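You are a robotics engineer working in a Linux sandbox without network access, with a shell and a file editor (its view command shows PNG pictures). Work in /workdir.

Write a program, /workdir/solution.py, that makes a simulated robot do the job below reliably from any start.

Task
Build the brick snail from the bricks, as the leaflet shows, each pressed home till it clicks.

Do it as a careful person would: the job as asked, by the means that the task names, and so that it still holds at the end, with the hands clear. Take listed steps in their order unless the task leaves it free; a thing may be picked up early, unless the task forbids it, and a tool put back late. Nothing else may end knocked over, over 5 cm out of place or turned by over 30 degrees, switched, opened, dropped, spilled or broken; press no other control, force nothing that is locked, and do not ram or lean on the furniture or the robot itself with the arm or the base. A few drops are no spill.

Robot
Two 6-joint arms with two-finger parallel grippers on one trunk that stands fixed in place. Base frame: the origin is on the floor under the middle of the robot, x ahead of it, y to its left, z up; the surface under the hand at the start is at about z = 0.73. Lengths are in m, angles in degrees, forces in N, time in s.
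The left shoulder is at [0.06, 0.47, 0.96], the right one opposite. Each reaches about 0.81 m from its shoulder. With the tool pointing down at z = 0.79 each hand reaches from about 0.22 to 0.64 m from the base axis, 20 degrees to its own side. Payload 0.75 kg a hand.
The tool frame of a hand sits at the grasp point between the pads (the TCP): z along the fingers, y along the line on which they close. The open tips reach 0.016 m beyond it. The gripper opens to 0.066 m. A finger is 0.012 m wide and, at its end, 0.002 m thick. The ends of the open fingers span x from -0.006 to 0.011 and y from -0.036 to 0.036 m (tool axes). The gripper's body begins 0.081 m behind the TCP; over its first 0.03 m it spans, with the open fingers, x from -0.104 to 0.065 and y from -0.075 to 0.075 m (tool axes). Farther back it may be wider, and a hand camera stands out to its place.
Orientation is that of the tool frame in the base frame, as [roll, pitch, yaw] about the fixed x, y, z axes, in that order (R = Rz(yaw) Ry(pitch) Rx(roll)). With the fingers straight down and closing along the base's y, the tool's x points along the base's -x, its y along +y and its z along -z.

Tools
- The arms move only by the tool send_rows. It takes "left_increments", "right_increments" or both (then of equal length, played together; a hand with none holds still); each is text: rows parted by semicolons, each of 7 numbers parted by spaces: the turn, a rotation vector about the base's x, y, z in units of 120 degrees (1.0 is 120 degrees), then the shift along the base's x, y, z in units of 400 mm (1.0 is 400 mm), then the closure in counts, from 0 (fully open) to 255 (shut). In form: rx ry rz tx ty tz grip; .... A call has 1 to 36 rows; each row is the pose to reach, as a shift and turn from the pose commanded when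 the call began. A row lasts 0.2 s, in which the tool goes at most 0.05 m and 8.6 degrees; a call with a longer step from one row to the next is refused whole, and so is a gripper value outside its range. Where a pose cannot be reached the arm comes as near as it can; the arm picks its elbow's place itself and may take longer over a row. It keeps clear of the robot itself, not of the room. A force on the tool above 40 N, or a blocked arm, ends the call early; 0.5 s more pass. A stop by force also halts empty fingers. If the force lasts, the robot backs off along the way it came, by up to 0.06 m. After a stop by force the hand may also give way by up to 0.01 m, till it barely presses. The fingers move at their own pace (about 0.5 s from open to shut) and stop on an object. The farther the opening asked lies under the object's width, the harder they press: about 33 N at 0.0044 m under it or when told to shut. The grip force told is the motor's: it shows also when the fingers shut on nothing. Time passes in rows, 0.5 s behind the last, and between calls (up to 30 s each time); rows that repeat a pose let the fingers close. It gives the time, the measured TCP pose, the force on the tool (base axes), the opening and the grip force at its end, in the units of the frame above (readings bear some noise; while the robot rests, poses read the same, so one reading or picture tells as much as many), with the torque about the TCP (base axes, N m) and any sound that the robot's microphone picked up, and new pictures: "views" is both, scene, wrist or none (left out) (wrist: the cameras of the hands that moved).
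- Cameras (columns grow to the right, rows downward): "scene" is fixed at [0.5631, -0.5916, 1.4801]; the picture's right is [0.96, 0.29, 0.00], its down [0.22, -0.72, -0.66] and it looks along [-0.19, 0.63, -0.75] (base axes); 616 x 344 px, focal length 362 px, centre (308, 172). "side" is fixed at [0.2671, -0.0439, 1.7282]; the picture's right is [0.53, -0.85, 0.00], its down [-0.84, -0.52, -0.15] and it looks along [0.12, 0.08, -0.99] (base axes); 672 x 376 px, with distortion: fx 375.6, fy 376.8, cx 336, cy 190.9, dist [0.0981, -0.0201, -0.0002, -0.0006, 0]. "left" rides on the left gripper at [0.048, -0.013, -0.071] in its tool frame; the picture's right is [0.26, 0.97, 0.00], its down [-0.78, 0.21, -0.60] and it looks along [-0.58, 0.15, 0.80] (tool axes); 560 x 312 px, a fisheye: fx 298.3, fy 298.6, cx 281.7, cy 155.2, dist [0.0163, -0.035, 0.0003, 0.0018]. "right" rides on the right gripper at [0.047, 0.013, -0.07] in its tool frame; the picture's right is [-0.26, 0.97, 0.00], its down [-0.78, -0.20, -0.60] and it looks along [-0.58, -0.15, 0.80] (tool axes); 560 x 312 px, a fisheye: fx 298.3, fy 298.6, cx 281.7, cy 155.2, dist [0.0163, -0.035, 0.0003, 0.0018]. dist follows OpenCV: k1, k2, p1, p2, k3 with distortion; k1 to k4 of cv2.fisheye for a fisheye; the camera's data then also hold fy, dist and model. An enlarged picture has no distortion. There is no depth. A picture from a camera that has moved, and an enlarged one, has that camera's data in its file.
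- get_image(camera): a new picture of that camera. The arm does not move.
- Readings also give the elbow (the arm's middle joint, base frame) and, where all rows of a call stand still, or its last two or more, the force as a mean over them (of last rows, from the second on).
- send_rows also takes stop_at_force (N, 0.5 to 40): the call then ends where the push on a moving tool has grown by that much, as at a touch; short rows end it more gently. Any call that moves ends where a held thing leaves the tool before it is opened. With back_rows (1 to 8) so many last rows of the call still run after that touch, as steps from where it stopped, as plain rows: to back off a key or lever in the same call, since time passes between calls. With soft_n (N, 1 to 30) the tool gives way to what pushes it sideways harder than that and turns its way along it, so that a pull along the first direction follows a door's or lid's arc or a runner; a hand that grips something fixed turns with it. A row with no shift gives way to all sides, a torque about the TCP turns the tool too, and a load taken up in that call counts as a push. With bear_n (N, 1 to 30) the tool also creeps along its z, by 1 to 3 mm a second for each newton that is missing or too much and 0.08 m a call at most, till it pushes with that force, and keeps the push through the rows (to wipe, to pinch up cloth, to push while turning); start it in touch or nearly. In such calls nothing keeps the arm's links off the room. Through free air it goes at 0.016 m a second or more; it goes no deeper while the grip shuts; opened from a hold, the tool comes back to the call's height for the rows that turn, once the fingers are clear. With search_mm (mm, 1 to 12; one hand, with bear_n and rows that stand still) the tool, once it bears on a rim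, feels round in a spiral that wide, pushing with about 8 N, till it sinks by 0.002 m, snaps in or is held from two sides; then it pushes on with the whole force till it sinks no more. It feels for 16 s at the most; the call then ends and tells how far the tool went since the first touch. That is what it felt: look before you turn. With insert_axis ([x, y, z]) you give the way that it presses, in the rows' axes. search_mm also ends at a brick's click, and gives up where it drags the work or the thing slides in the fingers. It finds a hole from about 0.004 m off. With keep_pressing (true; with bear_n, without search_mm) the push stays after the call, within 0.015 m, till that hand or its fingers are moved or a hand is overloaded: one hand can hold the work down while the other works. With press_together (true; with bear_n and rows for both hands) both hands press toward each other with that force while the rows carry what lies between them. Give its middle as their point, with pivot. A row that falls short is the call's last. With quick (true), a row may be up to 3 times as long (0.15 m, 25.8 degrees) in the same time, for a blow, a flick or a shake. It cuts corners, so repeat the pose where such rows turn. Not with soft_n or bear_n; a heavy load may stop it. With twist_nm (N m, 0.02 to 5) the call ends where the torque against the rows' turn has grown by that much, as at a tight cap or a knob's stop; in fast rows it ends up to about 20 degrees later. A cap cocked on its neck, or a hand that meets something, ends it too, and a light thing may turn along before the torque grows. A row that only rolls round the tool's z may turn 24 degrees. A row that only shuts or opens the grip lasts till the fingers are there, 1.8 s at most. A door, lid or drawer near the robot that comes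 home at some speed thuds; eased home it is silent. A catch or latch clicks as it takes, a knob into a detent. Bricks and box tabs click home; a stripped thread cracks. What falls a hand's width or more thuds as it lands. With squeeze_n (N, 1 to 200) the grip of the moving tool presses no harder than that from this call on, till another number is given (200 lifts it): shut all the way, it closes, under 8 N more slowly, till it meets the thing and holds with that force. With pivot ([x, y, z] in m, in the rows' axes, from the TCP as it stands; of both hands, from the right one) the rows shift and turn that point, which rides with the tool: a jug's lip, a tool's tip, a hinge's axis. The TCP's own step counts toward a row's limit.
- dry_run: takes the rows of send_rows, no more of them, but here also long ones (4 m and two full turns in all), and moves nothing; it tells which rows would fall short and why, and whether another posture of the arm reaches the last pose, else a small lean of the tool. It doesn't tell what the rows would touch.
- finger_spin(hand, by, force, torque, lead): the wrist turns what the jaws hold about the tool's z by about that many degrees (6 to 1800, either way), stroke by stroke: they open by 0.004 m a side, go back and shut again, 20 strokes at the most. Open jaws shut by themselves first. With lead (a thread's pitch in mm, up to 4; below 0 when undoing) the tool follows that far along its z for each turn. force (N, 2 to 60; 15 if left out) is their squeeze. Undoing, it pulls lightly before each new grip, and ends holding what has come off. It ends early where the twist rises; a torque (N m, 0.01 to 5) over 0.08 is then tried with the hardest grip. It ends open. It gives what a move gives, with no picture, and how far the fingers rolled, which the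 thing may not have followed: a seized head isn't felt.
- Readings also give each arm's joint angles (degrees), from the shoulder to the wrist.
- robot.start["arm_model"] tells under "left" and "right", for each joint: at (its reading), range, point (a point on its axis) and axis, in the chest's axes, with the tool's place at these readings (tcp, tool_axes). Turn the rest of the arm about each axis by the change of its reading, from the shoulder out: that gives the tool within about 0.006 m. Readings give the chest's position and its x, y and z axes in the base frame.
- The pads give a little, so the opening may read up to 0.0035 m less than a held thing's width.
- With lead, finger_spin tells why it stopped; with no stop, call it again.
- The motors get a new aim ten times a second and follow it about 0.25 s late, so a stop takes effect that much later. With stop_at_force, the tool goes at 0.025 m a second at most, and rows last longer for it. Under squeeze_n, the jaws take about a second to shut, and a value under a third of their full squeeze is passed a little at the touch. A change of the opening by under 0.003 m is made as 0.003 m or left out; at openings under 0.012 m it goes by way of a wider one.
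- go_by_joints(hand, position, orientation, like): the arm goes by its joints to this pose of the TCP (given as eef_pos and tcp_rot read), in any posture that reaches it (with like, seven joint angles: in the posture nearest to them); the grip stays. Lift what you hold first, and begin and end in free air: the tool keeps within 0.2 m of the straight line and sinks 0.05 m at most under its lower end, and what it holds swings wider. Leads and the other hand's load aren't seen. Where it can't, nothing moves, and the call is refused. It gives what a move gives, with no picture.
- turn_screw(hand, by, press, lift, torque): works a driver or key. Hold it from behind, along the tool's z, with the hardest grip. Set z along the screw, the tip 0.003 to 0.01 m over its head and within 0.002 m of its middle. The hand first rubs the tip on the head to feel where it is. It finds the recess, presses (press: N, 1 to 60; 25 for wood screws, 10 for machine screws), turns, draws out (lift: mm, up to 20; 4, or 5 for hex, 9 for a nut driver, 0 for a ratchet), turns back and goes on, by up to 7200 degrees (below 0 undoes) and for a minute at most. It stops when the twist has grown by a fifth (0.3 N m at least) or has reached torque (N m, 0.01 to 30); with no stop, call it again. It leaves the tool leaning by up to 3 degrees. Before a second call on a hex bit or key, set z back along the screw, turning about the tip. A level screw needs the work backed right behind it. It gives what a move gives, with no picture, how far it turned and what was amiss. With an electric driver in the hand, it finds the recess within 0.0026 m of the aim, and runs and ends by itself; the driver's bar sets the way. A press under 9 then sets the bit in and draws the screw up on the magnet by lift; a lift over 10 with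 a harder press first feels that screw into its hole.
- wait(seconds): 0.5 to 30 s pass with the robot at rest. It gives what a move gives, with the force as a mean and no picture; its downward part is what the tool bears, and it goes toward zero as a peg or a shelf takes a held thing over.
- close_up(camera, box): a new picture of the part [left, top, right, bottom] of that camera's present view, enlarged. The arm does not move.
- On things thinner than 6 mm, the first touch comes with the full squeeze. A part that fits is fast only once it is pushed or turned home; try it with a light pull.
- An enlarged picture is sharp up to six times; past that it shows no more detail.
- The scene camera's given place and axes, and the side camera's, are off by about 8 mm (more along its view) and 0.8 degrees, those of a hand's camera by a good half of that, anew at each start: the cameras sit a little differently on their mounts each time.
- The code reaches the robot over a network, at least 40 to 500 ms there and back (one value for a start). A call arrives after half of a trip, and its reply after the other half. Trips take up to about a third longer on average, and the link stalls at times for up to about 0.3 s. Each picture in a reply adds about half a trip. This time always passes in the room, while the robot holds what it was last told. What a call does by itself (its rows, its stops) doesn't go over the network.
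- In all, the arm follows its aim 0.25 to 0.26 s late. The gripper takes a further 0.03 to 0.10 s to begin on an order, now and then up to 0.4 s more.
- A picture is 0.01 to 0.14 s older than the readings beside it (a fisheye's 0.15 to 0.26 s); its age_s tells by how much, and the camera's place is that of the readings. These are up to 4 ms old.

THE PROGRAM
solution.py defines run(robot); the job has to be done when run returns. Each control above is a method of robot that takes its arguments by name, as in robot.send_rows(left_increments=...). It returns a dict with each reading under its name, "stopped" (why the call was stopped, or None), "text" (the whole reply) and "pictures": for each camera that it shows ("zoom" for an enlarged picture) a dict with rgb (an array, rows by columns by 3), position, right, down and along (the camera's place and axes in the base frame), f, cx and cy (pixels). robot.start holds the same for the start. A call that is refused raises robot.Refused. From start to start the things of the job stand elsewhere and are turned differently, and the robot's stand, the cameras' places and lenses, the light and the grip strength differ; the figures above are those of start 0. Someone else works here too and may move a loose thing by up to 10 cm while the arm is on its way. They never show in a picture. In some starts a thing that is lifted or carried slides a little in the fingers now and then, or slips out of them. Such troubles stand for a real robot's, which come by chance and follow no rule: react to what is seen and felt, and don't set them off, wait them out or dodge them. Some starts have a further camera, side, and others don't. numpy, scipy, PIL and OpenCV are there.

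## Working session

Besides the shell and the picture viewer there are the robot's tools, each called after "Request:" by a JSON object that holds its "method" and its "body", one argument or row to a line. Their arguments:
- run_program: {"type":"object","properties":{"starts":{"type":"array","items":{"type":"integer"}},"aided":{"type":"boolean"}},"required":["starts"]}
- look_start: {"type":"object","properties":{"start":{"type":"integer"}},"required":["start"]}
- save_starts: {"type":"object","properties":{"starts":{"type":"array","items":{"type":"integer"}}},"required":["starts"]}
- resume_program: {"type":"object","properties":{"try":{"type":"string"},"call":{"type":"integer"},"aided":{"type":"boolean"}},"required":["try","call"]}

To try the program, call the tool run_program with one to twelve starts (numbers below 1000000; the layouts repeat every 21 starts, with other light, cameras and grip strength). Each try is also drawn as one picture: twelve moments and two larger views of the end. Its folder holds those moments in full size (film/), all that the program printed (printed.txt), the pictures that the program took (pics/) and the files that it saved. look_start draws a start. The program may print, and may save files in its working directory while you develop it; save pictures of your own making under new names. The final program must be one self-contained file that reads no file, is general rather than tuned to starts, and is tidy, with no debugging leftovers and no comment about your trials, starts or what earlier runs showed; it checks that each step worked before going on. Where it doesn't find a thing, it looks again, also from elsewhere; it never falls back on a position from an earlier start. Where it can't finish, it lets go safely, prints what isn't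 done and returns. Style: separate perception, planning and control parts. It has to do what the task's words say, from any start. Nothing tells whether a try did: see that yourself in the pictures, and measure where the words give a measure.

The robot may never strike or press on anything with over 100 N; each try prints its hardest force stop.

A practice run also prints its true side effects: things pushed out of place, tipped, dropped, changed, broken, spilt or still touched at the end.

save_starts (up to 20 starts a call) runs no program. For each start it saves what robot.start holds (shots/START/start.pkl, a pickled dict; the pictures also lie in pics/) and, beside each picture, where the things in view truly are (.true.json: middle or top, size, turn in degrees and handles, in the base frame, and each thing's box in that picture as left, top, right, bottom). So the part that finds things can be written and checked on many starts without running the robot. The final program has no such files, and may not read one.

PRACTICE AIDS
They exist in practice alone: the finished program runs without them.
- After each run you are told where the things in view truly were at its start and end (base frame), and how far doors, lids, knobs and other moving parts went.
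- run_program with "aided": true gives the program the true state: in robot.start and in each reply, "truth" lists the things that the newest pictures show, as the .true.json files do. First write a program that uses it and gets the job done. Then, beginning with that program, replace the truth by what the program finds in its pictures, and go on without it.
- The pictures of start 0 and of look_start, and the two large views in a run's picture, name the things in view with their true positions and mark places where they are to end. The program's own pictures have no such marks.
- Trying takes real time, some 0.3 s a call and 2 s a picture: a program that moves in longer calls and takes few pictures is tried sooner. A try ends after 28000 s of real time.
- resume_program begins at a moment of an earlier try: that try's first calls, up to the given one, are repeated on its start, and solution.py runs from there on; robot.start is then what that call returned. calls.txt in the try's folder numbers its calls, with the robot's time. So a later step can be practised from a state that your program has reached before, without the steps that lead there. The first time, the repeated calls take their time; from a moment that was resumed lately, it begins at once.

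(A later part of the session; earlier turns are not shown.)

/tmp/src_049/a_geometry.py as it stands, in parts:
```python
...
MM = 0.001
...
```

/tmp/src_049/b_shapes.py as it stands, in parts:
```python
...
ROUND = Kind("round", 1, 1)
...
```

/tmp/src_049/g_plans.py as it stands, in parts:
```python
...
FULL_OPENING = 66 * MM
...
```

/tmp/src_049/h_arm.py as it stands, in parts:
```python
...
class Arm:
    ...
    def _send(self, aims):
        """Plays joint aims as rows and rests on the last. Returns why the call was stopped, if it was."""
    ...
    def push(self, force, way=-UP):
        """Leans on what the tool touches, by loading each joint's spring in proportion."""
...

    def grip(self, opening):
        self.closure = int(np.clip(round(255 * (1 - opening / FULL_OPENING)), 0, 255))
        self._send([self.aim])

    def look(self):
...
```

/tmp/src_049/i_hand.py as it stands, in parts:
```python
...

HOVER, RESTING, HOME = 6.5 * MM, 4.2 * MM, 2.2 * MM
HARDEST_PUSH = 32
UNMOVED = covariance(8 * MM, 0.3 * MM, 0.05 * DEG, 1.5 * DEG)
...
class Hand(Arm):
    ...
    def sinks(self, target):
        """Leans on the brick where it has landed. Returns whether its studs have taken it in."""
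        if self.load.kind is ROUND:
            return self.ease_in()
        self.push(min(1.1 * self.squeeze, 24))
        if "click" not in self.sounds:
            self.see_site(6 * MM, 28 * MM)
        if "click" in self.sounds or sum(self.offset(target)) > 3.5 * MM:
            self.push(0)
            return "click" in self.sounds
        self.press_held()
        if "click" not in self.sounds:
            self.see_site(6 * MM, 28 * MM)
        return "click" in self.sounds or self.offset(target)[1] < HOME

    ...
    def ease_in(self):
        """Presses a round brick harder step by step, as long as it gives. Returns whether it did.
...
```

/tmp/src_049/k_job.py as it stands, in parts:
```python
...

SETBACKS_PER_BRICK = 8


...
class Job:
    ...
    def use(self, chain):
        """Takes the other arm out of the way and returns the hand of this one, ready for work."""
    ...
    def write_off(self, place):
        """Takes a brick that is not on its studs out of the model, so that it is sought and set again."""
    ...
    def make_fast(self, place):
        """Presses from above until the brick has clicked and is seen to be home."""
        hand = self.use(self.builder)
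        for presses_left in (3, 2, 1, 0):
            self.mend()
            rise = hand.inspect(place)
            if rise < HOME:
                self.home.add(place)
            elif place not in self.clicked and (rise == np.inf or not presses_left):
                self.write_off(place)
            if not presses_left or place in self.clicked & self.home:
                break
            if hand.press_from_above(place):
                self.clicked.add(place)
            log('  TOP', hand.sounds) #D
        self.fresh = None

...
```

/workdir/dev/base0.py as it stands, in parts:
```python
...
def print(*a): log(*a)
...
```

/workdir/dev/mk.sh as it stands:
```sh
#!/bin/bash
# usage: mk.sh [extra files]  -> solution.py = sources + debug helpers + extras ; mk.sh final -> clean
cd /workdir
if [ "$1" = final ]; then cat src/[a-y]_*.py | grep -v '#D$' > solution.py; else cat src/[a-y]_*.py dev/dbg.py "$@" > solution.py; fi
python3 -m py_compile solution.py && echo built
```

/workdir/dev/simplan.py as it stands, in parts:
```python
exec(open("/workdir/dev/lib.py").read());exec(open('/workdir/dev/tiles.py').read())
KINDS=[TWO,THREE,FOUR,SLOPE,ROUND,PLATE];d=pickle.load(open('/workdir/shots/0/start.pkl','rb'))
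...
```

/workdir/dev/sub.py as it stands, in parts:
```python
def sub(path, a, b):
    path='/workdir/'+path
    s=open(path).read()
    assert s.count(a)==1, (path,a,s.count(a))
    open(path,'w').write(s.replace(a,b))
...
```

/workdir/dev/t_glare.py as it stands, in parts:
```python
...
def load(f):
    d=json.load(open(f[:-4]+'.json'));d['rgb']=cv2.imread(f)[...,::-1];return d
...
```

Request:
{"method": "resume_program", "body": {
  "try": "049_start219",
  "call": 250
}}

```text
start 219: the program ran to its end; ended at 477 s after 2 calls; force stops 0; side effects: snail is still touched; picture: runs/050_start219/film.png
truly, at the start (base frame, m): green base plate middle [0.491, 0.038, 0.735], turned 164.0 degrees; yellow two-by-two sloped brick middle [0.328, 0.11, 0.742], turned -66.0 degrees; yellow two-by-four brick middle [0.406, 0.21, 0.742], turned -171.0 degrees; yellow two-by-four brick middle [0.56, -0.16, 0.742], turned -83.0 degrees; red two-by-three brick middle [0.446, -0.164, 0.742], turned 129.0 degrees; white two-by-three brick middle [0.329, -0.237, 0.742], turned 76.0 degrees; yellow two-by-two brick middle [0.39, 0.348, 0.742], turned 86.0 degrees; white two-by-two brick middle [0.316, 0.285, 0.742], turned 132.0 degrees; blue two-by-four brick middle [0.446, -0.332, 0.742], turned 7.0 degrees; red two-by-two sloped brick middle [0.373, -0.096, 0.742], turned -90.0 degrees; white two-by-two brick middle [0.569, -0.277, 0.742], turned -33.0 degrees; red two-by-two sloped brick middle [0.578, 0.162, 0.742], turned -3.0 degrees; yellow two-by-three brick middle [0.332, 0.205, 0.742], turned -179.0 degrees; black round brick middle [0.625, 0.3, 0.742], turned 143.0 degrees; black round brick middle [0.324, 0.043, 0.742], turned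 -162.0 degrees; sticker middle [0.481, 0.425, 0.805], turned -90.0 degrees
truly, at the end (base frame, m): green base plate middle [0.406, 0.081, 0.735], turned -150.0 degrees; yellow two-by-two sloped brick middle [0.461, 0.113, 0.748], turned 30.0 degrees; yellow two-by-four brick middle [0.364, 0.056, 0.748], turned -150.0 degrees; yellow two-by-four brick middle [0.42, 0.089, 0.748], turned 30.0 degrees; red two-by-three brick middle [0.446, -0.164, 0.742], turned 129.0 degrees; white two-by-three brick middle [0.329, -0.237, 0.742], turned 76.0 degrees; yellow two-by-two brick middle [0.39, 0.348, 0.742], turned 86.0 degrees; white two-by-two brick middle [0.316, 0.285, 0.742], turned 132.0 degrees; blue two-by-four brick middle [0.446, -0.332, 0.742], turned 7.0 degrees; red two-by-two sloped brick middle [0.373, -0.096, 0.742], turned -90.0 degrees; white two-by-two brick middle [0.569, -0.277, 0.742], turned -33.0 degrees; red two-by-two sloped brick middle [0.578, 0.162, 0.742], turned -3.0 degrees; yellow two-by-three brick middle [0.415, 0.249, 0.742], turned -40.0 degrees; black round brick middle [0.625, 0.3, 0.742], turned 143.0 degrees; black round brick middle [0.3, -0.013, 0.742], turned -167.0 degrees; sticker middle [0.481, 0.425, 0.805], turned -90.0 degrees
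truly, parts that move: gift box front wall turns from 90 (shut) to 0 (open) degrees: 0 at the start, 0 to 0 on the way, 0 at the end
START: time: 475.1
left_eef_pos: [0.4631, 0.1122, 0.763]
left_tcp_rot: [177.9, -0.3, -151.0]
left_ft_force: [6.3, -6.5, 14.1]
left_mean force: [6.92, -5.83, 29.85]
left_moment: [0.27, 0.25, -0.07]
left_gripper_width: 0.0307
left_grip_force: 33.5
left_joint angles: [41.7, 53.2, 0.0, 62.4, -0.4, 66.5, 70.8]
left_elbow: [0.2659, 0.287, 1.092]
right_eef_pos: [0.3039, -0.4174, 0.9936]
right_tcp_rot: [179.8, -1.2, 175.4]
right_ft_force: [-0.2, 0.7, 0.1]
right_mean force: [0.66, -0.16, 0.05]
right_moment: [0.0, -0.02, 0.03]
right_gripper_width: 0.0394
right_grip_force: 0.0
right_joint angles: [11.7, -18.4, 0.0, 122.0, 0.6, 77.6, 16.1]
right_elbow: [0.0218, -0.4781, 1.2631]
left joints allow a turn about the tool's z of: [240.0, -100.0]
chest position: [-0.0004, -0.0001, 0.96]
chest axes: [[1.0, 0.0, 0.0003], [0.0, 1.0, 0.0002], [-0.0003, -0.0002, 1.0]]
CLOSEUP: 1.04 times; it has an f, cx and cy of its own ['stopped', 'text', '1.04 times; it has an f, cx and cy of its own', 'pictures']
WAIT: time: 476.9
left_eef_pos: [0.4612, 0.1142, 0.7585]
left_tcp_rot: [177.4, -0.5, -151.0]
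left_ft_force: [6.2, -6.0, 26.0]
left_mean force: [6.59, -5.45, 25.8]
left_moment: [-0.03, 0.09, -0.03]
left_gripper_width: 0.0304
left_grip_force: 32.5
left_joint angles: [41.7, 53.5, 0.0, 62.8, -0.3, 66.4, 70.8]
left_elbow: [0.2658, 0.286, 1.0911]
right_eef_pos: [0.3039, -0.4174, 0.9937]
right_tcp_rot: [179.8, -1.2, 175.4]
right_ft_force: [0.2, -0.4, 0.5]
right_mean force: [0.13, 0.12, -0.13]
right_moment: [0.0, -0.01, 0.01]
right_gripper_width: 0.0394
right_grip_force: 0.1
right_joint angles: [11.7, -18.4, 0.0, 122.0, 0.6, 77.6, 16.1]
right_elbow: [0.0218, -0.4781, 1.2631]
chest position: [-0.0004, -0.0001, 0.96]
chest axes: [[1.0, 0.0, 0.0003], [0.0, 1.0, 0.0002], [-0.0003, -0.0002, 1.0]]
```

```bash
cd /workdir; cat > dev/e_hear.py <<'EOF'


def run(robot):
    for k in range(2):
        r = robot.wait(seconds=0.5)
        print("WAIT:", [l for l in r.get("text").splitlines() if l.startswith(("heard", "left_eef", "left_ft", "time"))])
EOF
dev/mk.sh dev/e_hear.py
```

```text
built
```

Request:
{"method": "resume_program", "body": {
  "try": "049_start219",
  "call": 250
}}

```text
start 219: the program ran to its end; ended at 478 s after 2 calls; force stops 0; side effects: snail is still touched; picture: runs/051_start219/film.png
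truly, at the start (base frame, m): green base plate middle [0.491, 0.038, 0.735], turned 164.0 degrees; yellow two-by-two sloped brick middle [0.328, 0.11, 0.742], turned -66.0 degrees; yellow two-by-four brick middle [0.406, 0.21, 0.742], turned -171.0 degrees; yellow two-by-four brick middle [0.56, -0.16, 0.742], turned -83.0 degrees; red two-by-three brick middle [0.446, -0.164, 0.742], turned 129.0 degrees; white two-by-three brick middle [0.329, -0.237, 0.742], turned 76.0 degrees; yellow two-by-two brick middle [0.39, 0.348, 0.742], turned 86.0 degrees; white two-by-two brick middle [0.316, 0.285, 0.742], turned 132.0 degrees; blue two-by-four brick middle [0.446, -0.332, 0.742], turned 7.0 degrees; red two-by-two sloped brick middle [0.373, -0.096, 0.742], turned -90.0 degrees; white two-by-two brick middle [0.569, -0.277, 0.742], turned -33.0 degrees; red two-by-two sloped brick middle [0.578, 0.162, 0.742], turned -3.0 degrees; yellow two-by-three brick middle [0.332, 0.205, 0.742], turned -179.0 degrees; black round brick middle [0.625, 0.3, 0.742], turned 143.0 degrees; black round brick middle [0.324, 0.043, 0.742], turned -162.0 degrees; sticker middle [0.481, 0.425, 0.805], turned -90.0 degrees
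truly, at the end (base frame, m): green base plate middle [0.406, 0.081, 0.735], turned -150.0 degrees; yellow two-by-two sloped brick middle [0.461, 0.113, 0.748], turned 30.0 degrees; yellow two-by-four brick middle [0.364, 0.056, 0.748], turned -150.0 degrees; yellow two-by-four brick middle [0.419, 0.089, 0.748], turned 30.0 degrees; red two-by-three brick middle [0.446, -0.164, 0.742], turned 129.0 degrees; white two-by-three brick middle [0.329, -0.237, 0.742], turned 76.0 degrees; white two-by-two brick middle [0.316, 0.285, 0.742], turned 132.0 degrees; blue two-by-four brick middle [0.446, -0.332, 0.742], turned 7.0 degrees; red two-by-two sloped brick middle [0.373, -0.096, 0.742], turned -90.0 degrees; white two-by-two brick middle [0.569, -0.277, 0.742], turned -33.0 degrees; red two-by-two sloped brick middle [0.578, 0.162, 0.742], turned -3.0 degrees; yellow two-by-three brick middle [0.415, 0.249, 0.742], turned -40.0 degrees; black round brick middle [0.625, 0.3, 0.742], turned 143.0 degrees; black round brick middle [0.3, -0.013, 0.742], turned -167.0 degrees; sticker middle [0.481, 0.425, 0.805], turned -90.0 degrees; sticker feeder middle [0.541, 0.425, 0.767], turned -90.0 degrees
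WAIT: ['time: 476.4', 'left_eef_pos: [0.4613, 0.1143, 0.7588]', 'left_ft_force: [6.3, -5.7, 25.3]', 'heard: click']
WAIT: ['time: 477.8', 'left_eef_pos: [0.4613, 0.1143, 0.7588]', 'left_ft_force: [6.7, -5.7, 25.6]']
```

```bash
cd /workdir; for d in runs/03[3-9]_start* runs/04[0-9]_start*; do [ -f $d/log.txt ] && grep -h "=====\|TOP\|misfit\| SET " $d/log.txt | sed 's/  */ /g' | awk -v d=$d '/=====/{if(n>0)print d, s; s=$0;n=0;next} /TOP/{n++} {s=s" |"$0} END{if(n>0)print d, s}' | sed 's/misfit [a-z]* [a-z0-9]* *[a-z]* //g; s/ n[0-9]* \[/ [/g; s/SET [a-z]* [a-z0-9]* *[a-z]* att/att/' | cut -c1-330; done
```

```text
runs/033_start5 ===== yellow 2x4 brick | 0.74 [ 0.2 -0.8 4.0 | 1.0 0.3 0.1] | TOP  | 0.76 [ 0.4 -0.7 4.2 | 1.2 0.3 0.2] | TOP  | 0.77 [ 0.2 -0.6 4.2 | 1.2 0.2 0.5] | TOP  | 0.78 [ 0.0 0.1 0.8 | 0.8 0.7 -0.1] | TOP 
runs/034_start14 ===== black round | attempts 1 heard: click | 0.00 [ 0.0 -0.0 -0.0 | 0.0 0.0 0.0] | TOP  | 0.25 [ 0.3 -0.2 5.3 | -0.0 1.5 0.0] | TOP  | 0.25 [ 0.2 0.1 0.1 | 0.7 0.4 0.0] | TOP  | 0.22 [ 0.4 -0.1 2.6 | -0.9 -0.3 -0.0] | TOP 
runs/034_start15 ===== black round | attempts 3  | 0.65 [ 0.1 0.2 1.1 | -1.2 2.0 -0.0] | TOP heard: click | 0.70 [ -0.0 -0.1 0.1 | -0.7 0.5 -0.0]
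runs/034_start16 ===== red 2x2 slope | STOPPED stopped in row 1 (right hand): the force on the tool passed its limit at 40 N (the readings are from after the stop); the commanded pose is now the measured one [-2.31, -2.1, 1.37] [ 0.355 0.086 0.011 0.276 -0.738 0.054] [ 0.079 -1.279 -0.587 -0.027 -0.918 0.095]
runs/034_start18 ===== black round | attempts 2 heard: clickheard: pop | 0.00 [ -0.0 0.0 0.0 | 0.0 0.0 0.0] | TOP heard: click | 0.76 [ 0.2 0.1 0.8 | -0.1 0.5 0.0]
runs/034_start4 ===== yellow 2x4 brick | attempts 2  | 0.77 [ -0.1 -0.0 0.1 | -0.0 0.3 0.0] | TOP  | 0.79 [ 0.0 -0.0 0.3 | -0.1 0.1 0.0] | TOP  | 0.80 [ 0.0 -0.0 0.3 | -0.1 0.1 0.0] | TOP  | 0.79 [ 0.0 -0.0 0.2 | -0.0 0.2 0.0] | TOP 
runs/037_start13 ===== black round | STOPPED stopped in row 5 (right hand): the force on the tool passed its limit at 49 N (the readings are from after the stop); the commanded pose is now the measured one [-10.58, -8.34, 40.74] [ 0.333 2.274 -1.111 0.903 0.457 -2.543] [-0.003 1.554 -0.86 -0.099 -8.032 0.187]
runs/039_start217 ===== yellow 2x2 slope | STOPPED stopped in row 13 (left hand): the held thing left the tool; the commanded pose is now the measured one [1.0, -1.6, -0.5] [-11.648 0.357 -5.347 -0.485 2.905 44.173] [-0.039 -1.319 -0.508 0.01 0.568 -0.039]
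runs/039_start223 ===== black round | attempts 3 heard: pop | 0.77 [ -0.1 -0.1 0.1 | -0.1 0.7 -0.3] | 0.76 [ 0.1 0.0 -0.0 | 0.2 1.1 -0.0] | TOP heard: clickheard: pop | 0.80 [ 0.0 -0.2 0.4 | -0.9 0.6 0.2] | 0.65 [ 0.2 -0.0 0.5 | 0.1 0.8 0.0]
runs/042_start12 ===== black round | STOPPED stopped in row 7 (left hand): the arm was blocked (hand on something outside); the commanded pose is now the measured one [-10.09, 0.02, 14.11] [-0.327 2.652 -1.19 0.647 -0.785 -0.123] [ 0.041 -0.167 -1.381 0.006 -5.253 0.188] | STOPPED stopped in row 7 (left hand): the arm was blocke
runs/042_start13 ===== black round | STOPPED None [0.4, -1.2, 2.9] [ -2.645 -1.485 33.162 -96.199 -14.122 107.02 ] [ 0. -0.758 -0.086 0.032 0.255 -0.183] | STOPPED None [0.2, -5.3, 7.2] [ -5.269 0.721 28.636 -84.651 -13.737 92.732] [ 0. -0.312 0.485 0.032 0.783 -0.183] | STOPPED None [-1.3, -2.9, 5.7] [ -7.855 3.39 22.666 -68.45
runs/049_start219 ===== yellow 2x2 slope | attempts 1  | 0.76 [ -0.0 0.1 0.4 | 0.1 0.1 -0.2] | TOP  | 0.78 [ 0.0 0.0 0.6 | -0.1 0.2 -0.2] | TOP  | 0.78 [ 0.0 0.1 0.5 | 0.0 0.3 -0.2] | STOPPED stopped in row 4 (left hand): the force on the tool passed its limit at 41 N (the readings are from after the stop); the commanded pose is
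```

```bash
cd /workdir; cat dev/sub.py; cat > /tmp/ed.py <<'EOF'
import sys; sys.path.insert(0,'/workdir/dev')
from sub import *
sub('src/h_arm.py','''    def grip(self, opening):
        self.closure = int(np.clip(round(255 * (1 - opening / FULL_OPENING)), 0, 255))
        self._send([self.aim])
''','''    def hold_still(self):
        self._send([self.aim])

    def grip(self, opening):
        self.closure = int(np.clip(round(255 * (1 - opening / FULL_OPENING)), 0, 255))
        self.hold_still()
''')
sub('src/i_hand.py','''        """Leans on the brick where it has landed. Returns whether its studs have taken it in."""
        if self.load.kind is ROUND:
            return self.ease_in()
        self.push(min(1.1 * self.squeeze, 24))
        if "click" not in self.sounds:
''','''        """Leans on the brick where it has landed. Returns whether its studs have taken it in.

        Nothing is heard while a picture is taken, so the brick is given time to click before that.
        """
        if self.load.kind is ROUND:
            return self.ease_in()
        self.push(min(1.1 * self.squeeze, 24))
        if "click" not in self.sounds:
            self.hold_still()
        if "click" not in self.sounds:
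''')
sub('src/i_hand.py','''HOVER, RESTING, HOME = 6.5 * MM, 4.2 * MM, 2.2 * MM
''','''HOVER, RESTING, HOME, FLUSH = 6.5 * MM, 4.2 * MM, 2.2 * MM, 0.7 * MM
''')
sub('src/k_job.py','''        """Presses from above until the brick has clicked and is seen to be home."""
        hand = self.use(self.builder)
        for presses_left in (3, 2, 1, 0):
''','''        """Presses from above until the brick has clicked and is seen to be home, or can go no deeper."""
        hand = self.use(self.builder)
        for presses in range(MOST_PRESSES + 1):
''')
sub('src/k_job.py','''(rise == np.inf or not presses_left):
                self.write_off(place)
            if not presses_left or place in self.clicked & self.home:
''','''(rise == np.inf or presses == MOST_PRESSES):
                self.write_off(place)
            if place in self.clicked & self.home or (presses and rise < FLUSH) or presses == MOST_PRESSES:
''')
sub('src/k_job.py','''SETBACKS_PER_BRICK = 8
''','''SETBACKS_PER_BRICK, MOST_PRESSES = 8, 3
''')
EOF
python3 /tmp/ed.py; dev/mk.sh final; awk 'length>120{print FILENAME": "FNR": "length}' src/*.py | while read f n l; do f=${f%:}; n=${n%:}; sed -n "${n}p" $f | grep -v '#D$' | sed "s|^|$f:$n:|"; done
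```

```text
def sub(path, a, b):
    path='/workdir/'+path
    s=open(path).read()
    assert s.count(a)==1, (path,a,s.count(a))
    open(path,'w').write(s.replace(a,b))
def between(path, a, b, new):
    path='/workdir/'+path
    s=open(path).read()
    assert s.count(a)==1, (path,a,s.count(a))
    i=s.index(a); j=s.index(b,i+1) if b else len(s)
    open(path,'w').write(s[:i]+new+s[j:])
built
src/b_shapes.py:108:        return [row for stud in self.studs for row in ring(stud, STUD_INNER, UP, 1, count) + ring(stud, STUD_OUTER, UP, -1, count)]
src/c_tracking.py:230:        start, ahead = (view.ground(view.project(apply(seen, p)), self.spot[2]) for p in (points, points + 1e-4 * along))
src/e_finding.py:17:TINTS = dict(white=(0, 0, 0), black=(0, 0, 0), yellow=(0.54, 0.26, -0.8), red=(0.81, -0.35, -0.47), blue=(-0.65, -0.1, 0.75))
src/e_finding.py:71:    rows, columns = np.nonzero((response == cv2.dilate(response, np.ones((15, 15)))) & (response > 0.27) & (top.blocked == 0))
src/e_finding.py:95:    return max((search.best(kind.alone, flat_pose(*search.spot[:2], TABLE, yaw)) for yaw in yaws), key=lambda found: found[0])
src/e_finding.py:186:        rivals = [other for other in result if apart(other.pose, sighting.pose) < other.kind.half[1] + sighting.kind.half[1] - 6 * MM]
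src/e_finding.py:203:    costs = np.array([[cost(sighting, place) for place in places] for sighting in sightings]).reshape(len(sightings), len(places))
src/e_finding.py:224:        for level in set(np.max([np.where(level_gaps(corners, c) < 0, c.top, TABLE) for c in columns], axis=0).round(3)):
src/e_finding.py:229:        yaws = np.arange(0, 2 * np.pi if abs(rest[2, 2]) < 0.9 else kind.symmetry or DEG, min(3 * MM / kind.half[0], 12 * DEG))
src/e_finding.py:230:        tries = [search.best(kind.alone, flat_pose(*foot, yaw) @ rest, most=120) for foot, search in searches for yaw in yaws]
src/e_finding.py:232:        guesses += itertools.islice((guess for guess in ranked if has_colour(view, piece, inverse(view.frame) @ guess)), 8)
src/e_finding.py:234:    return [nudged(guess @ shift(*kind.core), np.r_[0, 0, 0, tilt]) @ shift(*-kind.core) for guess in guesses for tilt in tilts]
src/e_finding.py:253:            weight = evidence(view, kind.alone, seen, screens) + min(evidence(view, model, plate, [(kind, seen)]) - unscreened, 0)
src/e_finding.py:314:                    blocks += [Column(shift(*spot[:2] + at), half, TABLE + BOX[-1, 2] + 2 * MM) for at, half in BOX_AND_STICKER]
src/e_finding.py:320:        return cv2.fillConvexPoly(np.zeros(self.grid.shape[:2], np.uint8), cv2.convexHull(np.rint(cells).astype(np.int32)), 1) > 0
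src/e_finding.py:342:        cells = np.rint((points[..., :2] - self.grid[0, 0, :2]) / self.CELL).astype(int).clip(0, np.array(field.shape) - 1)
src/g_plans.py:55:                        for h in (0, 4, 8, 12, 18, 26, 36, 46, 56, 66, 76, 86) for share in (-1, -0.5, 0, 0.5, 1) for side in (0, 1)])
src/g_plans.py:90:    """The room that the hand has at this pose and on these moves from it. Its body is less surely placed than its fingers."""
src/g_plans.py:93:    return min(clearance(fingers, columns), (clearance(body, columns) - 4 * MM) / 2, 3 * (points[..., 2].min() - TABLE - 3 * MM))
src/g_plans.py:135:        return sum(apart(tool, other) < 20 * MM and norm(difference(tool, other)[3:]) < 12 * DEG for other in self.foiled)
src/g_plans.py:145:        return self.ground.blocks + [column_of(kind, at) for kind, at in parts if near is None or apart(at, near) < within + kind.half[0]]
src/g_plans.py:248:            found = sorted(found + [Grasp(hold.cost + extra, hold.tool, opening, hold.rest)], key=lambda grasp: grasp.cost)
src/g_plans.py:295:    good = np.flatnonzero((room > 8 * MM) & (span < PICK_REACH - 0.02) & (span > 0.25) & (layout.ground.gap(spots) > 75 * MM))
src/g_plans.py:316:                extra += min(hold.cost + rate_hold(builder, layout, target @ hold.tool, hold.width, columns)[0] for hold in again)
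src/g_plans.py:340:            needed = [Column(at, piece.kind.half + 15 * MM, TABLE) for at in (piece.pose, relay.target)] + list(keep_off)
src/g_plans.py:378:        drags = [(cost + 10 * length + cramp(hand_room(piece.pose @ tool, 0, columns, steps[1:])), Drag(chain, tool, move))
src/g_plans.py:391:    return np.minimum(SEAT_REACH - np.linalg.norm(wrists - chain.shoulder, axis=2), seats[..., 0] - BODY_FRONT - 30 * MM).min(1)
src/g_plans.py:423:                options.append((0.3 * out_of_reach + 1 + 12 * norm(move) + abs(yaw), chain, start, shift(*move) @ turned))
src/h_arm.py:158:            aims += self._line(last, taut, 1.0) + self._line(taut, q + self.give.sag(q) + lead * self.give.play(q), pace)
src/i_hand.py:106:            if other is not piece and apart(other.pose, found) < norm(other.kind.half) + norm(piece.kind.half) + 30 * MM:
src/i_hand.py:122:        piece.pose = kind.settled(found) if flat else raised(found, max(TABLE - apply(found, kind.outline)[:, 2].min(), 0))
src/i_hand.py:154:                    default=self.layout.plate, key=lambda piece: abs(apart(piece.pose, shift(*self.chain.shoulder)) - 0.42))
src/i_hand.py:238:                      and abs(self.chain.solve(goal @ grasp.tool) - self.chain.solve(plate.pose @ grasp.tool))[5] < np.pi), None)
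src/k_job.py:69:        census = survey(self.overviews(), layout.model(), layout.unprovided(layout.strays()), layout.doubted, layout.ground)
src/k_job.py:255:                    hand.put_down(hand.load.pose if hand.tried_put_down else self.free_pose(hand, otherwise=hand.load.pose))
```

```bash
cd /workdir; cat src/a_geometry.py src/b_shapes.py src/c_tracking.py | grep -v '#D$'
```

```text
"""Builds the brick snail of the leaflet with two soft arms, guided by the hand cameras."""
import copy
import itertools
from collections import Counter, namedtuple
from contextlib import suppress
from dataclasses import dataclass
from functools import cached_property

import cv2
import numpy as np
from scipy.optimize import linear_sum_assignment
from scipy.spatial import ConvexHull
from scipy.spatial.transform import Rotation

cv2.setNumThreads(1)

# ======================================================================================
# Geometry. Poses are 4x4 matrices; lengths are in metres, angles in radians.
# ======================================================================================

MM = 0.001
DEG = np.pi / 180
UP = np.array([0.0, 0.0, 1.0])
TABLE = 0.73


def pose(rotation=None, place=(0, 0, 0)):
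    out = np.eye(4)
    if rotation is not None:
        out[:3, :3] = rotation
    out[:3, 3] = place
    return out


def turn(vector):
    return cv2.Rodrigues(np.array(vector, float))[0]


def turn_vector(rotation):
    return Rotation.from_matrix(rotation[:3, :3]).as_rotvec()


def shift(x=0.0, y=0.0, z=0.0):
    return pose(None, (x, y, z))


def flat_pose(x, y, z, yaw):
    return pose(turn(UP * yaw), (x, y, z))


def levelled(frame, z=TABLE):
    return flat_pose(frame[0, 3], frame[1, 3], z, yaw_of(frame))


def raised(frame, by):
    return shift(z=by) @ frame


def inverse(frame):
    rotation = frame[:3, :3].T
    return pose(rotation, -rotation @ frame[:3, 3])


def apply(frame, points):
    return np.asarray(points) @ frame[:3, :3].T + frame[:3, 3]


def nudged(frame, step):
    """The frame after a shift and a turn about its own origin, both in the outer axes."""
    return pose(turn(step[3:]) @ frame[:3, :3], frame[:3, 3] + step[:3])


def difference(goal, frame):
    """The step for which nudged(frame, step) is goal."""
    return np.r_[goal[:3, 3] - frame[:3, 3], turn_vector(goal[:3, :3] @ frame[:3, :3].T)]


def yaw_of(frame):
    return np.arctan2(frame[1, 0] - frame[0, 1], frame[0, 0] + frame[1, 1])


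def tilt_of(frame):
    return np.arccos(np.clip(frame[2, 2], -1, 1))


def toppled(frame):
    return tilt_of(frame) > 40 * DEG


def apart(a, b):
    """The level distance between two poses."""
    return norm(a[:2, 3] - b[:2, 3])


def wrap(angle, period=2 * np.pi):
    return (angle + period / 2) % period - period / 2


def norm(vector):
    return float(np.linalg.norm(vector))


def unit(vectors):
    return vectors / (np.linalg.norm(vectors, axis=-1, keepdims=True) + 1e-12)


def covariance(across, upward, tilt, yaw):
    return np.diag(np.array([across, across, upward, tilt, tilt, yaw]) ** 2)


def box_corners(low, high):
    return np.array(list(itertools.product(*zip(low, high))), float)


# ======================================================================================
# The parts. A part's frame is in the middle of its underside, x along it, z up.
# ======================================================================================

PITCH = 16 * MM
BRICK_HEIGHT = 19.2 * MM
PLATE_HEIGHT = 6.4 * MM
STUD_HEIGHT = 4.4 * MM
STUD_INNER, STUD_OUTER = 2.95 * MM, 4.6 * MM
TUBE_INNER, TUBE_OUTER = 4.9 * MM, 6.7 * MM
WALL = 3.1 * MM
SLOPE_LIP = 7.4 * MM
SEAM = 0.2 * MM
BEVEL = 0.15 * MM


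def rim(points, outward, facing, polarity):
    """Edge points of a flat rim. If that faces up, it is lighter outside (polarity 1) or inside (-1) of the edge."""
    return [(point, np.cross(facing, way), facing, facing, polarity) for point, way in zip(points, outward)]


def ring(centre, radius, facing, polarity, count=16):
    angles = 2 * np.pi * (np.arange(count) + 0.5) / count
    outward = np.c_[np.cos(angles), np.sin(angles), np.zeros(count)]
    return rim(centre + radius * outward, outward, facing, polarity)


class Shape:
    """A convex body with rims on its faces, and points along the edges that show."""

    def __init__(self, corners, rims, spacing=2.5 * MM):
        self.corners = np.array(corners, float)
        self.planes = self._planes()
        rows = self._body_edges(spacing) + rims
        self.point, self.along, self.face_a, self.face_b, self.polarity = map(np.array, zip(*rows))
        self.on_rim = self.polarity != 0
        # Creases too blunt to show count only where they form the outline.
        self.sharp = self.on_rim | ((self.face_a * self.face_b).sum(1) < 0.8)

    def _planes(self):
        planes = []
        for plane in ConvexHull(self.corners).equations:
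            if not any(np.allclose(plane, other, atol=1e-6) for other in planes):
                planes.append(plane)
        return np.array(planes)

    def _body_edges(self, spacing):
        on_plane = np.abs(self.corners @ self.planes[:, :3].T + self.planes[:, 3]) < 1e-6
        rows = []
        for i, j in itertools.combinations(range(len(self.corners)), 2):
            faces = self.planes[on_plane[i] & on_plane[j], :3]
            if len(faces) == 2:
                start, span = self.corners[i], self.corners[j] - self.corners[i]
                count = max(1, round(norm(span) / spacing))
                rows += [(start + span * (k + 0.5) / count, unit(span), *faces, 0) for k in range(count)]
        return rows

    def facing(self, eye):
        """Which edge points face an eye at this place, given in the shape's frame. Rims seen edge-on do not."""
        sight = unit(eye - self.point)
        a, b = ((sight * face).sum(1) > 0.3 * self.on_rim for face in (self.face_a, self.face_b))
        return np.where(self.sharp, a | b, a ^ b)

    def depth(self, points):
        """How far inside the body these points lie, given in its frame."""
        return -(points @ self.planes[:, :3].T + self.planes[:, 3]).max(1)

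    def hides(self, eye, points, margin=0.0):
        """Which points lie behind the body as seen from the eye; all in the shape's frame."""
        gap = self.planes[:, :3] @ eye + self.planes[:, 3] - margin
        rate = (points - eye) @ self.planes[:, :3].T
        reach = -gap / np.where(np.abs(rate) < 1e-12, 1e-12, rate)
        enters = np.where(rate < 0, reach, 0).max(1)
        leaves = np.where(rate >= 0, reach, 1).min(1)
        return enters < np.minimum(leaves, 1)


class Kind(Shape):
    """One kind of part. Turned by a multiple of `symmetry` about z it looks the same."""

    def __init__(self, form, columns, rows=2, height=BRICK_HEIGHT):
        self.form, self.columns, self.height = form, columns, height
        self.half = np.array([columns, rows]) * PITCH / 2 - SEAM
        x, y = self.half
        grid = [(PITCH * (i - (columns - 1) / 2), PITCH * (j - (rows - 1) / 2), height + STUD_HEIGHT)
                for i in range(columns) for j in range(rows)]
        self.sockets = np.array(grid) * (1, 1, 0)
        corners = box_corners((-x, -y, 0), (x, y, height))
        self.symmetry = np.pi / 2 if columns == rows else np.pi
        if form == "slope":
            outline = [(x, 0), (-x, 0), (-x, height), (0, height), (x, SLOPE_LIP)]
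            corners = [(u, side, z) for u, z in outline for side in (-y, y)]
            grid = [stud for stud in grid if stud[0] < 0]
            self.symmetry = 2 * np.pi
        elif form == "round":
            angles = np.arange(20) * np.pi / 10
            corners = [((x - BEVEL) * np.cos(a), (x - BEVEL) * np.sin(a), z) for a in angles for z in (0, height)]
            self.symmetry = 0
        self.studs, self.core = np.array(grid), UP * height / 2
        super().__init__(corners, self._stud_rims() + self._underside())
        self.alone = [(self, np.eye(4))]
        self.outline = np.r_[self.corners, self.point]

    def _stud_rims(self):
        count = 8 if self.form == "plate" else 16
        return [row for stud in self.studs for row in ring(stud, STUD_INNER, UP, 1, count) + ring(stud, STUD_OUTER, UP, -1, count)]

    def _underside(self):
        if self.form == "plate":
            return []
        if self.form == "round":
            return ring(np.zeros(3), STUD_OUTER, -UP, 1)
        rows, inner = [], np.r_[self.half - WALL, 0]
        for outward in np.array([(1, 0, 0), (-1, 0, 0), (0, 1, 0), (0, -1, 0)]):
            end = np.cross(UP, outward) * inner
            count = round(norm(end) / (1.25 * MM))
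            rows += rim(outward * inner + np.linspace(-0.9 * end, 0.9 * end, count), [outward] * count, -UP, 1)
        for x in (np.arange(1, self.columns) - self.columns / 2) * PITCH:
            rows += ring((x, 0, 0), TUBE_INNER, -UP, 1) + ring((x, 0, 0), TUBE_OUTER, -UP, -1)
        return rows

    def twins(self, steps=12):
        """The turns that leave the part looking the same."""
        return [flat_pose(0, 0, 0, yaw) for yaw in np.arange(0, 2 * np.pi - 1e-6, self.symmetry or 2 * np.pi / steps)]

    def resting(self, rotation):
        """The pose in which the part, so turned, stands on the plane z = 0 with its middle over the origin."""
        points = self.outline @ rotation.T
        low, high = points.min(0), points.max(0)
        return pose(rotation, (*-(low + high)[:2] / 2, -low[2]))

    def settled(self, frame):
        """The pose in which the part comes to rest when it is dropped on the table from this one."""
        face = min(self.planes[:, :3] @ frame[:3, :3].T, key=lambda normal: normal[2])
        axis, points = np.cross(UP, face), apply(frame, self.outline)
        rest = self.resting(turn(unit(axis) * np.arctan2(norm(axis), -face[2])) @ frame[:3, :3])
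        return shift(*(points.min(0) + points.max(0))[:2] / 2, TABLE) @ rest

    def rests(self):
        """The poses in which a brick can come to lie on the plane z = 0."""
        others = [(-90, 0), (0, -90), (0, 140)] if self.form == "slope" else [(180, 0)] + [(0, 90)] * (self.columns > 2)
        return [self.resting(turn((x * DEG, y * DEG, 0))) for x, y in [(0, 0), (90, 0)] + others]


PLATE = Kind("plate", 12, 6, PLATE_HEIGHT)
TWO, THREE, FOUR = Kind("brick", 2), Kind("brick", 3), Kind("brick", 4)
SLOPE = Kind("slope", 2)
ROUND = Kind("round", 1, 1)


@dataclass(eq=False)
class Piece:
    colour: str
    kind: Kind
    pose: np.ndarray

    def matches(self, other):
        return self.colour == other.colour and self.kind is other.kind

    @property
    def astray(self):
        """Whether it lies in any other way than upright on the table."""
        return not np.allclose(self.pose[2], (0, 0, 1, TABLE), atol=1e-4)

    @property
    def on_the_table(self):
        return np.allclose(self.pose, self.kind.settled(self.pose), atol=1e-5)

    def __str__(self):
        size = "" if self.kind in (ROUND, PLATE) else f"2x{self.kind.columns} "
        return f"{self.colour} {size}{self.kind.form}"


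def seat(colour, kind, layer, column, row=2.5, yaw=0.0):
    """A brick's place in the plate's frame; `column` is the first one that it covers."""
    x, y = (column + (kind.columns - 1) / 2 - 5.5) * PITCH, (row - 2.5) * PITCH
    return Piece(colour, kind, flat_pose(x, y, PLATE_HEIGHT + layer * BRICK_HEIGHT, yaw))


# The leaflet's steps 2 to 7, one to a line. Step 1 is the bare plate.
LEAFLET = [
    seat("yellow", FOUR, 0, 7), seat("yellow", FOUR, 0, 3), seat("yellow", SLOPE, 0, 1, yaw=np.pi),
    seat("red", THREE, 1, 2), seat("white", THREE, 1, 5), seat("yellow", TWO, 1, 9),
    seat("blue", FOUR, 2, 4), seat("white", TWO, 2, 2),
    seat("red", SLOPE, 3, 2, yaw=np.pi), seat("white", TWO, 3, 4), seat("red", SLOPE, 3, 6),
    seat("yellow", THREE, 2, 9),
    seat("black", ROUND, 3, 11, row=2), seat("black", ROUND, 3, 11, row=3),
]


def footing(place):
    """The middle of the studs that a brick of the leaflet stands on, in the plate's frame."""
    studs = np.concatenate([PLATE.studs] + [apply(other.pose, other.kind.studs) for other in LEAFLET])
    sockets = apply(place.pose, place.kind.sockets)
    filled = np.linalg.norm(sockets[:, None] + UP * STUD_HEIGHT - studs, axis=2).min(1) < 1 * MM
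    return sockets[filled].mean(0)


# ======================================================================================
# Perception: fitting a known shape to the edges in a picture.
# ======================================================================================

GOOD_FIT, FAIR_FIT = 0.56, 0.48

Fit = namedtuple("Fit", "pose score stud_score count information")


class View:
    """An undistorted picture. `frame` is the camera's pose, as well as it is known.

    In glare a stud's rim need not be lighter than its ground; `glare` is how much such an edge counts.
    """

    def __init__(self, picture, glare=0.0):
        self.glare = glare
        self.rgb = np.ascontiguousarray(picture["rgb"][..., :3], np.uint8)
        self.focal = float(picture["f"])
        self.centre = np.array([picture["cx"], picture["cy"]]) - 0.5
        axes = np.array([picture["right"], picture["down"], picture["along"]], float).T
        self.frame = pose(Rotation.from_matrix(axes).as_matrix(), picture["position"])
        self.size = np.array(self.rgb.shape[1::-1])
        self.blocked = np.zeros(self.rgb.shape[:2], np.uint8)

    @cached_property
    def log(self):
        return np.log(self.rgb.astype(np.float32) + 10)

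    @cached_property
    def slopes(self):
        """The picture's gradients, as shares of the brightness round about."""
        level = cv2.GaussianBlur(self.rgb.astype(np.float32), (0, 0), 4) + 10
        return [slope / level for slope in gradients(self.rgb.astype(np.float32), 0.8)]

    def rays(self):
        """The matrix that turns a pixel (u, v, 1) into its direction in the base frame."""
        return self.frame[:3, :3] @ np.c_[np.eye(3, 2), np.r_[-self.centre, self.focal]]

    def project(self, points):
        """Pixels of points that are given in the camera's frame."""
        return points[..., :2] / np.maximum(points[..., 2:], 1e-4) * self.focal + self.centre

    def pixels(self, points):
        return self.project(apply(inverse(self.frame), points))

    def ground(self, pixels, height):
        """Where the rays through these pixels meet the level plane at this height."""
        flat = (np.asarray(pixels, float) - self.centre) / self.focal
        rays = np.concatenate([flat, np.ones_like(flat[..., :1])], -1) @ self.frame[:3, :3].T
        return self.frame[:3, 3] + rays * (height - self.frame[2, 3]) / np.minimum(rays[..., 2:], -1e-3)

    def shows(self, pixels, border=3):
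        inside = ((pixels > border) & (pixels < self.size - 1 - border)).all(-1)
        index = np.clip(np.rint(pixels), 0, self.size - 1).astype(int)
        return inside & (self.blocked[index[..., 1], index[..., 0]] == 0)

    def block(self, corners, grow=0):
        """Marks the outline of a convex body, given in the camera's frame, as out of sight."""
        outline = cv2.convexHull(np.clip(self.project(corners), -2e4, 2e4).astype(np.int32))
        cv2.fillConvexPoly(self.blocked, outline, 1)
        if grow:
            cv2.polylines(self.blocked, [outline], True, 1, 2 * grow)


def gradients(image, blur):
    soft = cv2.GaussianBlur(image, (0, 0), blur)
    return [cv2.Sobel(soft, cv2.CV_32F, *order, scale=0.125) for order in ((1, 0), (0, 1))]


def lookup(image, pixels):
    pixels = pixels.astype(np.float32)
    return cv2.remap(image, pixels[..., 0], pixels[..., 1], cv2.INTER_LINEAR, borderMode=cv2.BORDER_REPLICATE)


Edges = namedtuple("Edges", "point along polarity")


def edges_in_sight(view, bodies, frame, screens=()):
    """Edge points of a rigid group of (shape, pose) at `frame` in the camera's frame.

    `screens` are further (shape, pose in the camera's frame) that may hide them.
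    """
    placed = [(shape, frame @ place) for shape, place in bodies]
    found = []
    for k, ((shape, place), (_, seen)) in enumerate(zip(bodies, placed)):
        keep = np.flatnonzero(shape.facing(inverse(seen)[:3, 3]))
        points = apply(seen, shape.point[keep])
        free = view.shows(view.project(points)) & (points[:, 2] > 0.01)
        keep, points = keep[free], points[free]
        others = [(other, -0.3 * MM) for other in placed[:k] + placed[k + 1:]] + [(s, 1.5 * MM) for s in screens]
        for (other, at), margin in others:
            back = inverse(at)
            free = ~other.hides(back[:3, 3], apply(back, points), margin)
            keep, points = keep[free], points[free]
        lit = shape.face_a[keep] @ (view.frame @ seen)[2, :3] > 0.7
        found.append((apply(place, shape.point[keep]), shape.along[keep] @ place[:3, :3].T, shape.polarity[keep] * lit))
    return Edges(*map(np.concatenate, zip(*found)))


def edge_normals(view, points, along):
    """Pixels of edge points and the unit normals there; on a rim they point outward."""
    pixels = view.project(points)
    tangent = unit(view.project(points + 1e-4 * along) - pixels)
    return pixels, np.c_[-tangent[:, 1], tangent[:, 0]]


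def edge_candidates(view, pixels, normals, polarity, reach, count=4):
    """The strongest edges along each normal: their offsets in pixels and their weights."""
    steps = np.arange(-int(reach) - 2, int(reach) + 3)
    spots = pixels[:, None] + steps[None, :, None] * normals[:, None]
    gx, gy = (lookup(slope, spots) for slope in view.slopes)
    nx, ny = normals[:, 0, None, None], normals[:, 1, None, None]
    across, sideways = gx * nx + gy * ny, gy * nx - gx * ny
    size = np.sqrt((across ** 2).mean(2))
    strength = np.where(polarity[:, None] != 0, np.maximum(across.mean(2) * polarity[:, None], view.glare * size), size)
    clean = strength - 1.2 * np.sqrt((sideways ** 2).mean(2))
    before, at, after = strength[:, :-2], strength[:, 1:-1], strength[:, 2:]
    peak = np.where((at > before) & (at >= after), np.maximum(clean[:, 1:-1] - 0.004, 0), 0)
    offset = steps[1:-1] + 0.5 * (before - after) / np.minimum(before + after - 2 * at, -1e-6)
    best = np.argsort(-peak, axis=1)[:, :count]
    peak = np.take_along_axis(peak, best, 1)
    return np.where(peak > 0, np.take_along_axis(offset, best, 1), 0), peak / (peak + 0.03)


def edge_support(gaps, weights, width):
    """For each edge point, from 0 to 1: how clearly the picture has an edge there."""
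    return (np.sqrt(weights) * np.exp(-0.5 * (gaps / (1.5 * width)) ** 2)).max(1)


def spread(frame, across=30 * MM, upward=30 * MM, tilt=15 * DEG, yaw=30 * DEG):
    """Information matrix of a guess at `frame`, from how far it may be off in its own axes."""
    axes = np.kron(np.eye(2), frame[:3, :3])
    return axes @ np.diag(np.array([across, across, upward, tilt, tilt, yaw]) ** -2.0) @ axes.T


def refine(view, bodies, frame, slack=2 * MM, prior=None, screens=()):
    """Moves a rigid group, in the camera's frame, until its edges lie on those in the picture."""
    anchor, stiffness = prior or (frame, spread(frame))
    information = np.zeros((6, 6))
    edges = edges_in_sight(view, bodies, frame, screens)
    if len(edges.point) < 12:
        return Fit(frame, 0.0, 0.0, 0, information)
    scale = view.focal / np.median(apply(frame, edges.point)[:, 2])
    finest = max(0.7, 0.12 * MM * scale)
    for width in np.geomspace(max(slack * scale / 2, finest), finest, 4):
        pixels, normals = edge_normals(view, apply(frame, edges.point), edges.along @ frame[:3, :3].T)
        offsets, weights = edge_candidates(view, pixels, normals, edges.polarity, 2.5 * width + 1)
        for _ in range(4):
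            points = apply(frame, edges.point)
            gaps = offsets - ((view.project(points) - pixels) * normals).sum(1)[:, None]
            belief = weights * np.exp(-0.5 * (gaps / width) ** 2)
            share = belief / (belief.sum(1, keepdims=True) + 0.15)
            depth = points[:, 2:]
            pull = np.c_[normals, -(normals * points[:, :2]).sum(1, keepdims=True) / depth] * view.focal / depth
            jacobian = np.c_[pull, np.cross(points - frame[:3, 3], pull)] / (2 * width)
            information = jacobian.T @ (jacobian * share.sum(1, keepdims=True))
            push = jacobian.T @ (share * gaps).sum(1) / (2 * width) + stiffness @ difference(anchor, frame)
            frame = nudged(frame, np.linalg.solve(information + stiffness, push))
    support = edge_support(gaps, weights, finest)
    holes = edges.polarity > 0
    return Fit(frame, support.mean(), support[holes].mean() if holes.any() else 0.0, len(support), information)


def evidence(view, bodies, frame, screens=()):
    """How much the picture speaks for a group at exactly this pose in the camera's frame."""
    edges = edges_in_sight(view, bodies, frame, screens)
    if len(edges.point) < 12:
        return 0.0
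    points = apply(frame, edges.point)
    width = max(0.8, 0.15 * MM * view.focal / np.median(points[:, 2]))
    pixels, normals = edge_normals(view, points, edges.along @ frame[:3, :3].T)
    return (edge_support(*edge_candidates(view, pixels, normals, edges.polarity, 3 * width), width) - 0.38).sum()


def count_studs(view, bodies, frame, guess, screens=()):
    """A plate fits nearly as well some studs further on. Returns the one of these poses that fits best."""
    def merit(other):
        return evidence(view, bodies, other, screens) - apart(view.frame @ other, guess) / (4 * MM)

    while True:
        steps = itertools.product((-PITCH, 0, PITCH), repeat=2)
        best = max((frame @ shift(*step) for step in steps), key=merit)
        if np.allclose(best, frame):
            return frame
        frame = best


class Search:
    """Slides shapes over a top view of the picture round one spot, to find where their edges fit."""

    BINS = 16

    def __init__(self, view, spot, radius, extent, grain):
        self.view, self.spot, self.grain = view, np.array(spot, float), grain
        self.steps = int(radius / grain) + 1
        self.middle = self.steps + int(extent / grain) + 2
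        ticks = np.arange(-2 * self.middle, 2 * self.middle + 2) * grain / 2 - grain / 4
        grid = np.stack([*np.meshgrid(ticks, ticks), np.zeros((len(ticks),) * 2)], -1)
        pixels = view.pixels(grid + self.spot)
        top = cv2.resize(lookup(view.log, pixels), None, fx=0.5, fy=0.5, interpolation=cv2.INTER_AREA)
        self.maps = self._responses(top, view.shows(pixels[::2, ::2]))

    def _responses(self, top, valid):
        """For each direction: how much like a rim (signed) and like any edge each pixel is."""
        gx, gy = gradients(top, 0.6)
        maps = np.empty((2, self.BINS, *valid.shape), np.float32)
        for k in range(self.BINS // 2):
            cos, sin = np.float32([np.cos(2 * np.pi * k / self.BINS), np.sin(2 * np.pi * k / self.BINS)])
            across = gx * cos + gy * sin
            penalty = 0.7 * np.sqrt(((gy * cos - gx * sin) ** 2).mean(2)) + 0.004
            rise, size = across.mean(2), np.sqrt((across ** 2).mean(2))
            for slot, raw in (((1, k), rise), ((1, k + self.BINS // 2), -rise), ((0, k), size)):
                raw = np.maximum(np.maximum(raw, self.view.glare * size) - penalty, 0)
                maps[slot] = cv2.GaussianBlur(np.where(valid, raw / (raw + 0.05), np.float32(0.15)), (0, 0), 0.7)
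            maps[0, k + self.BINS // 2] = maps[0, k]
        return maps

    def best(self, bodies, frame, screens=(), most=260):
        """The best level shift of a group that is guessed at `frame` (base frame): score and pose."""
        view = self.view
        seen = inverse(view.frame) @ frame
        edges = edges_in_sight(view, bodies, seen, screens)
        if len(edges.point) < 12:
            return 0.0, frame
        pick = np.random.default_rng(0).permutation(len(edges.point))[:most]
        points, along, polarity = (field[pick] for field in edges)
        start, ahead = (view.ground(view.project(apply(seen, p)), self.spot[2]) for p in (points, points + 1e-4 * along))
        angle = np.arctan2(*(ahead - start)[:, 1::-1].T) - np.pi / 2 + np.pi * (polarity < 0)
        bins = np.rint(angle / (2 * np.pi) * self.BINS).astype(int) % self.BINS
        cells = np.rint((start - self.spot)[:, :2] / self.grain).astype(int) + self.middle - self.steps
        width = 2 * self.steps + 1
        total = np.zeros((width, width), np.float32)
        for (u, v), k, signed in zip(np.clip(cells, 0, 2 * (self.middle - self.steps)), bins, polarity != 0):
            total += self.maps[int(signed), k, v:v + width, u:u + width]
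        v, u = np.unravel_index(total.argmax(), total.shape)
        return total[v, u] / len(bins), shift((u - self.steps) * self.grain, (v - self.steps) * self.grain) @ frame
```

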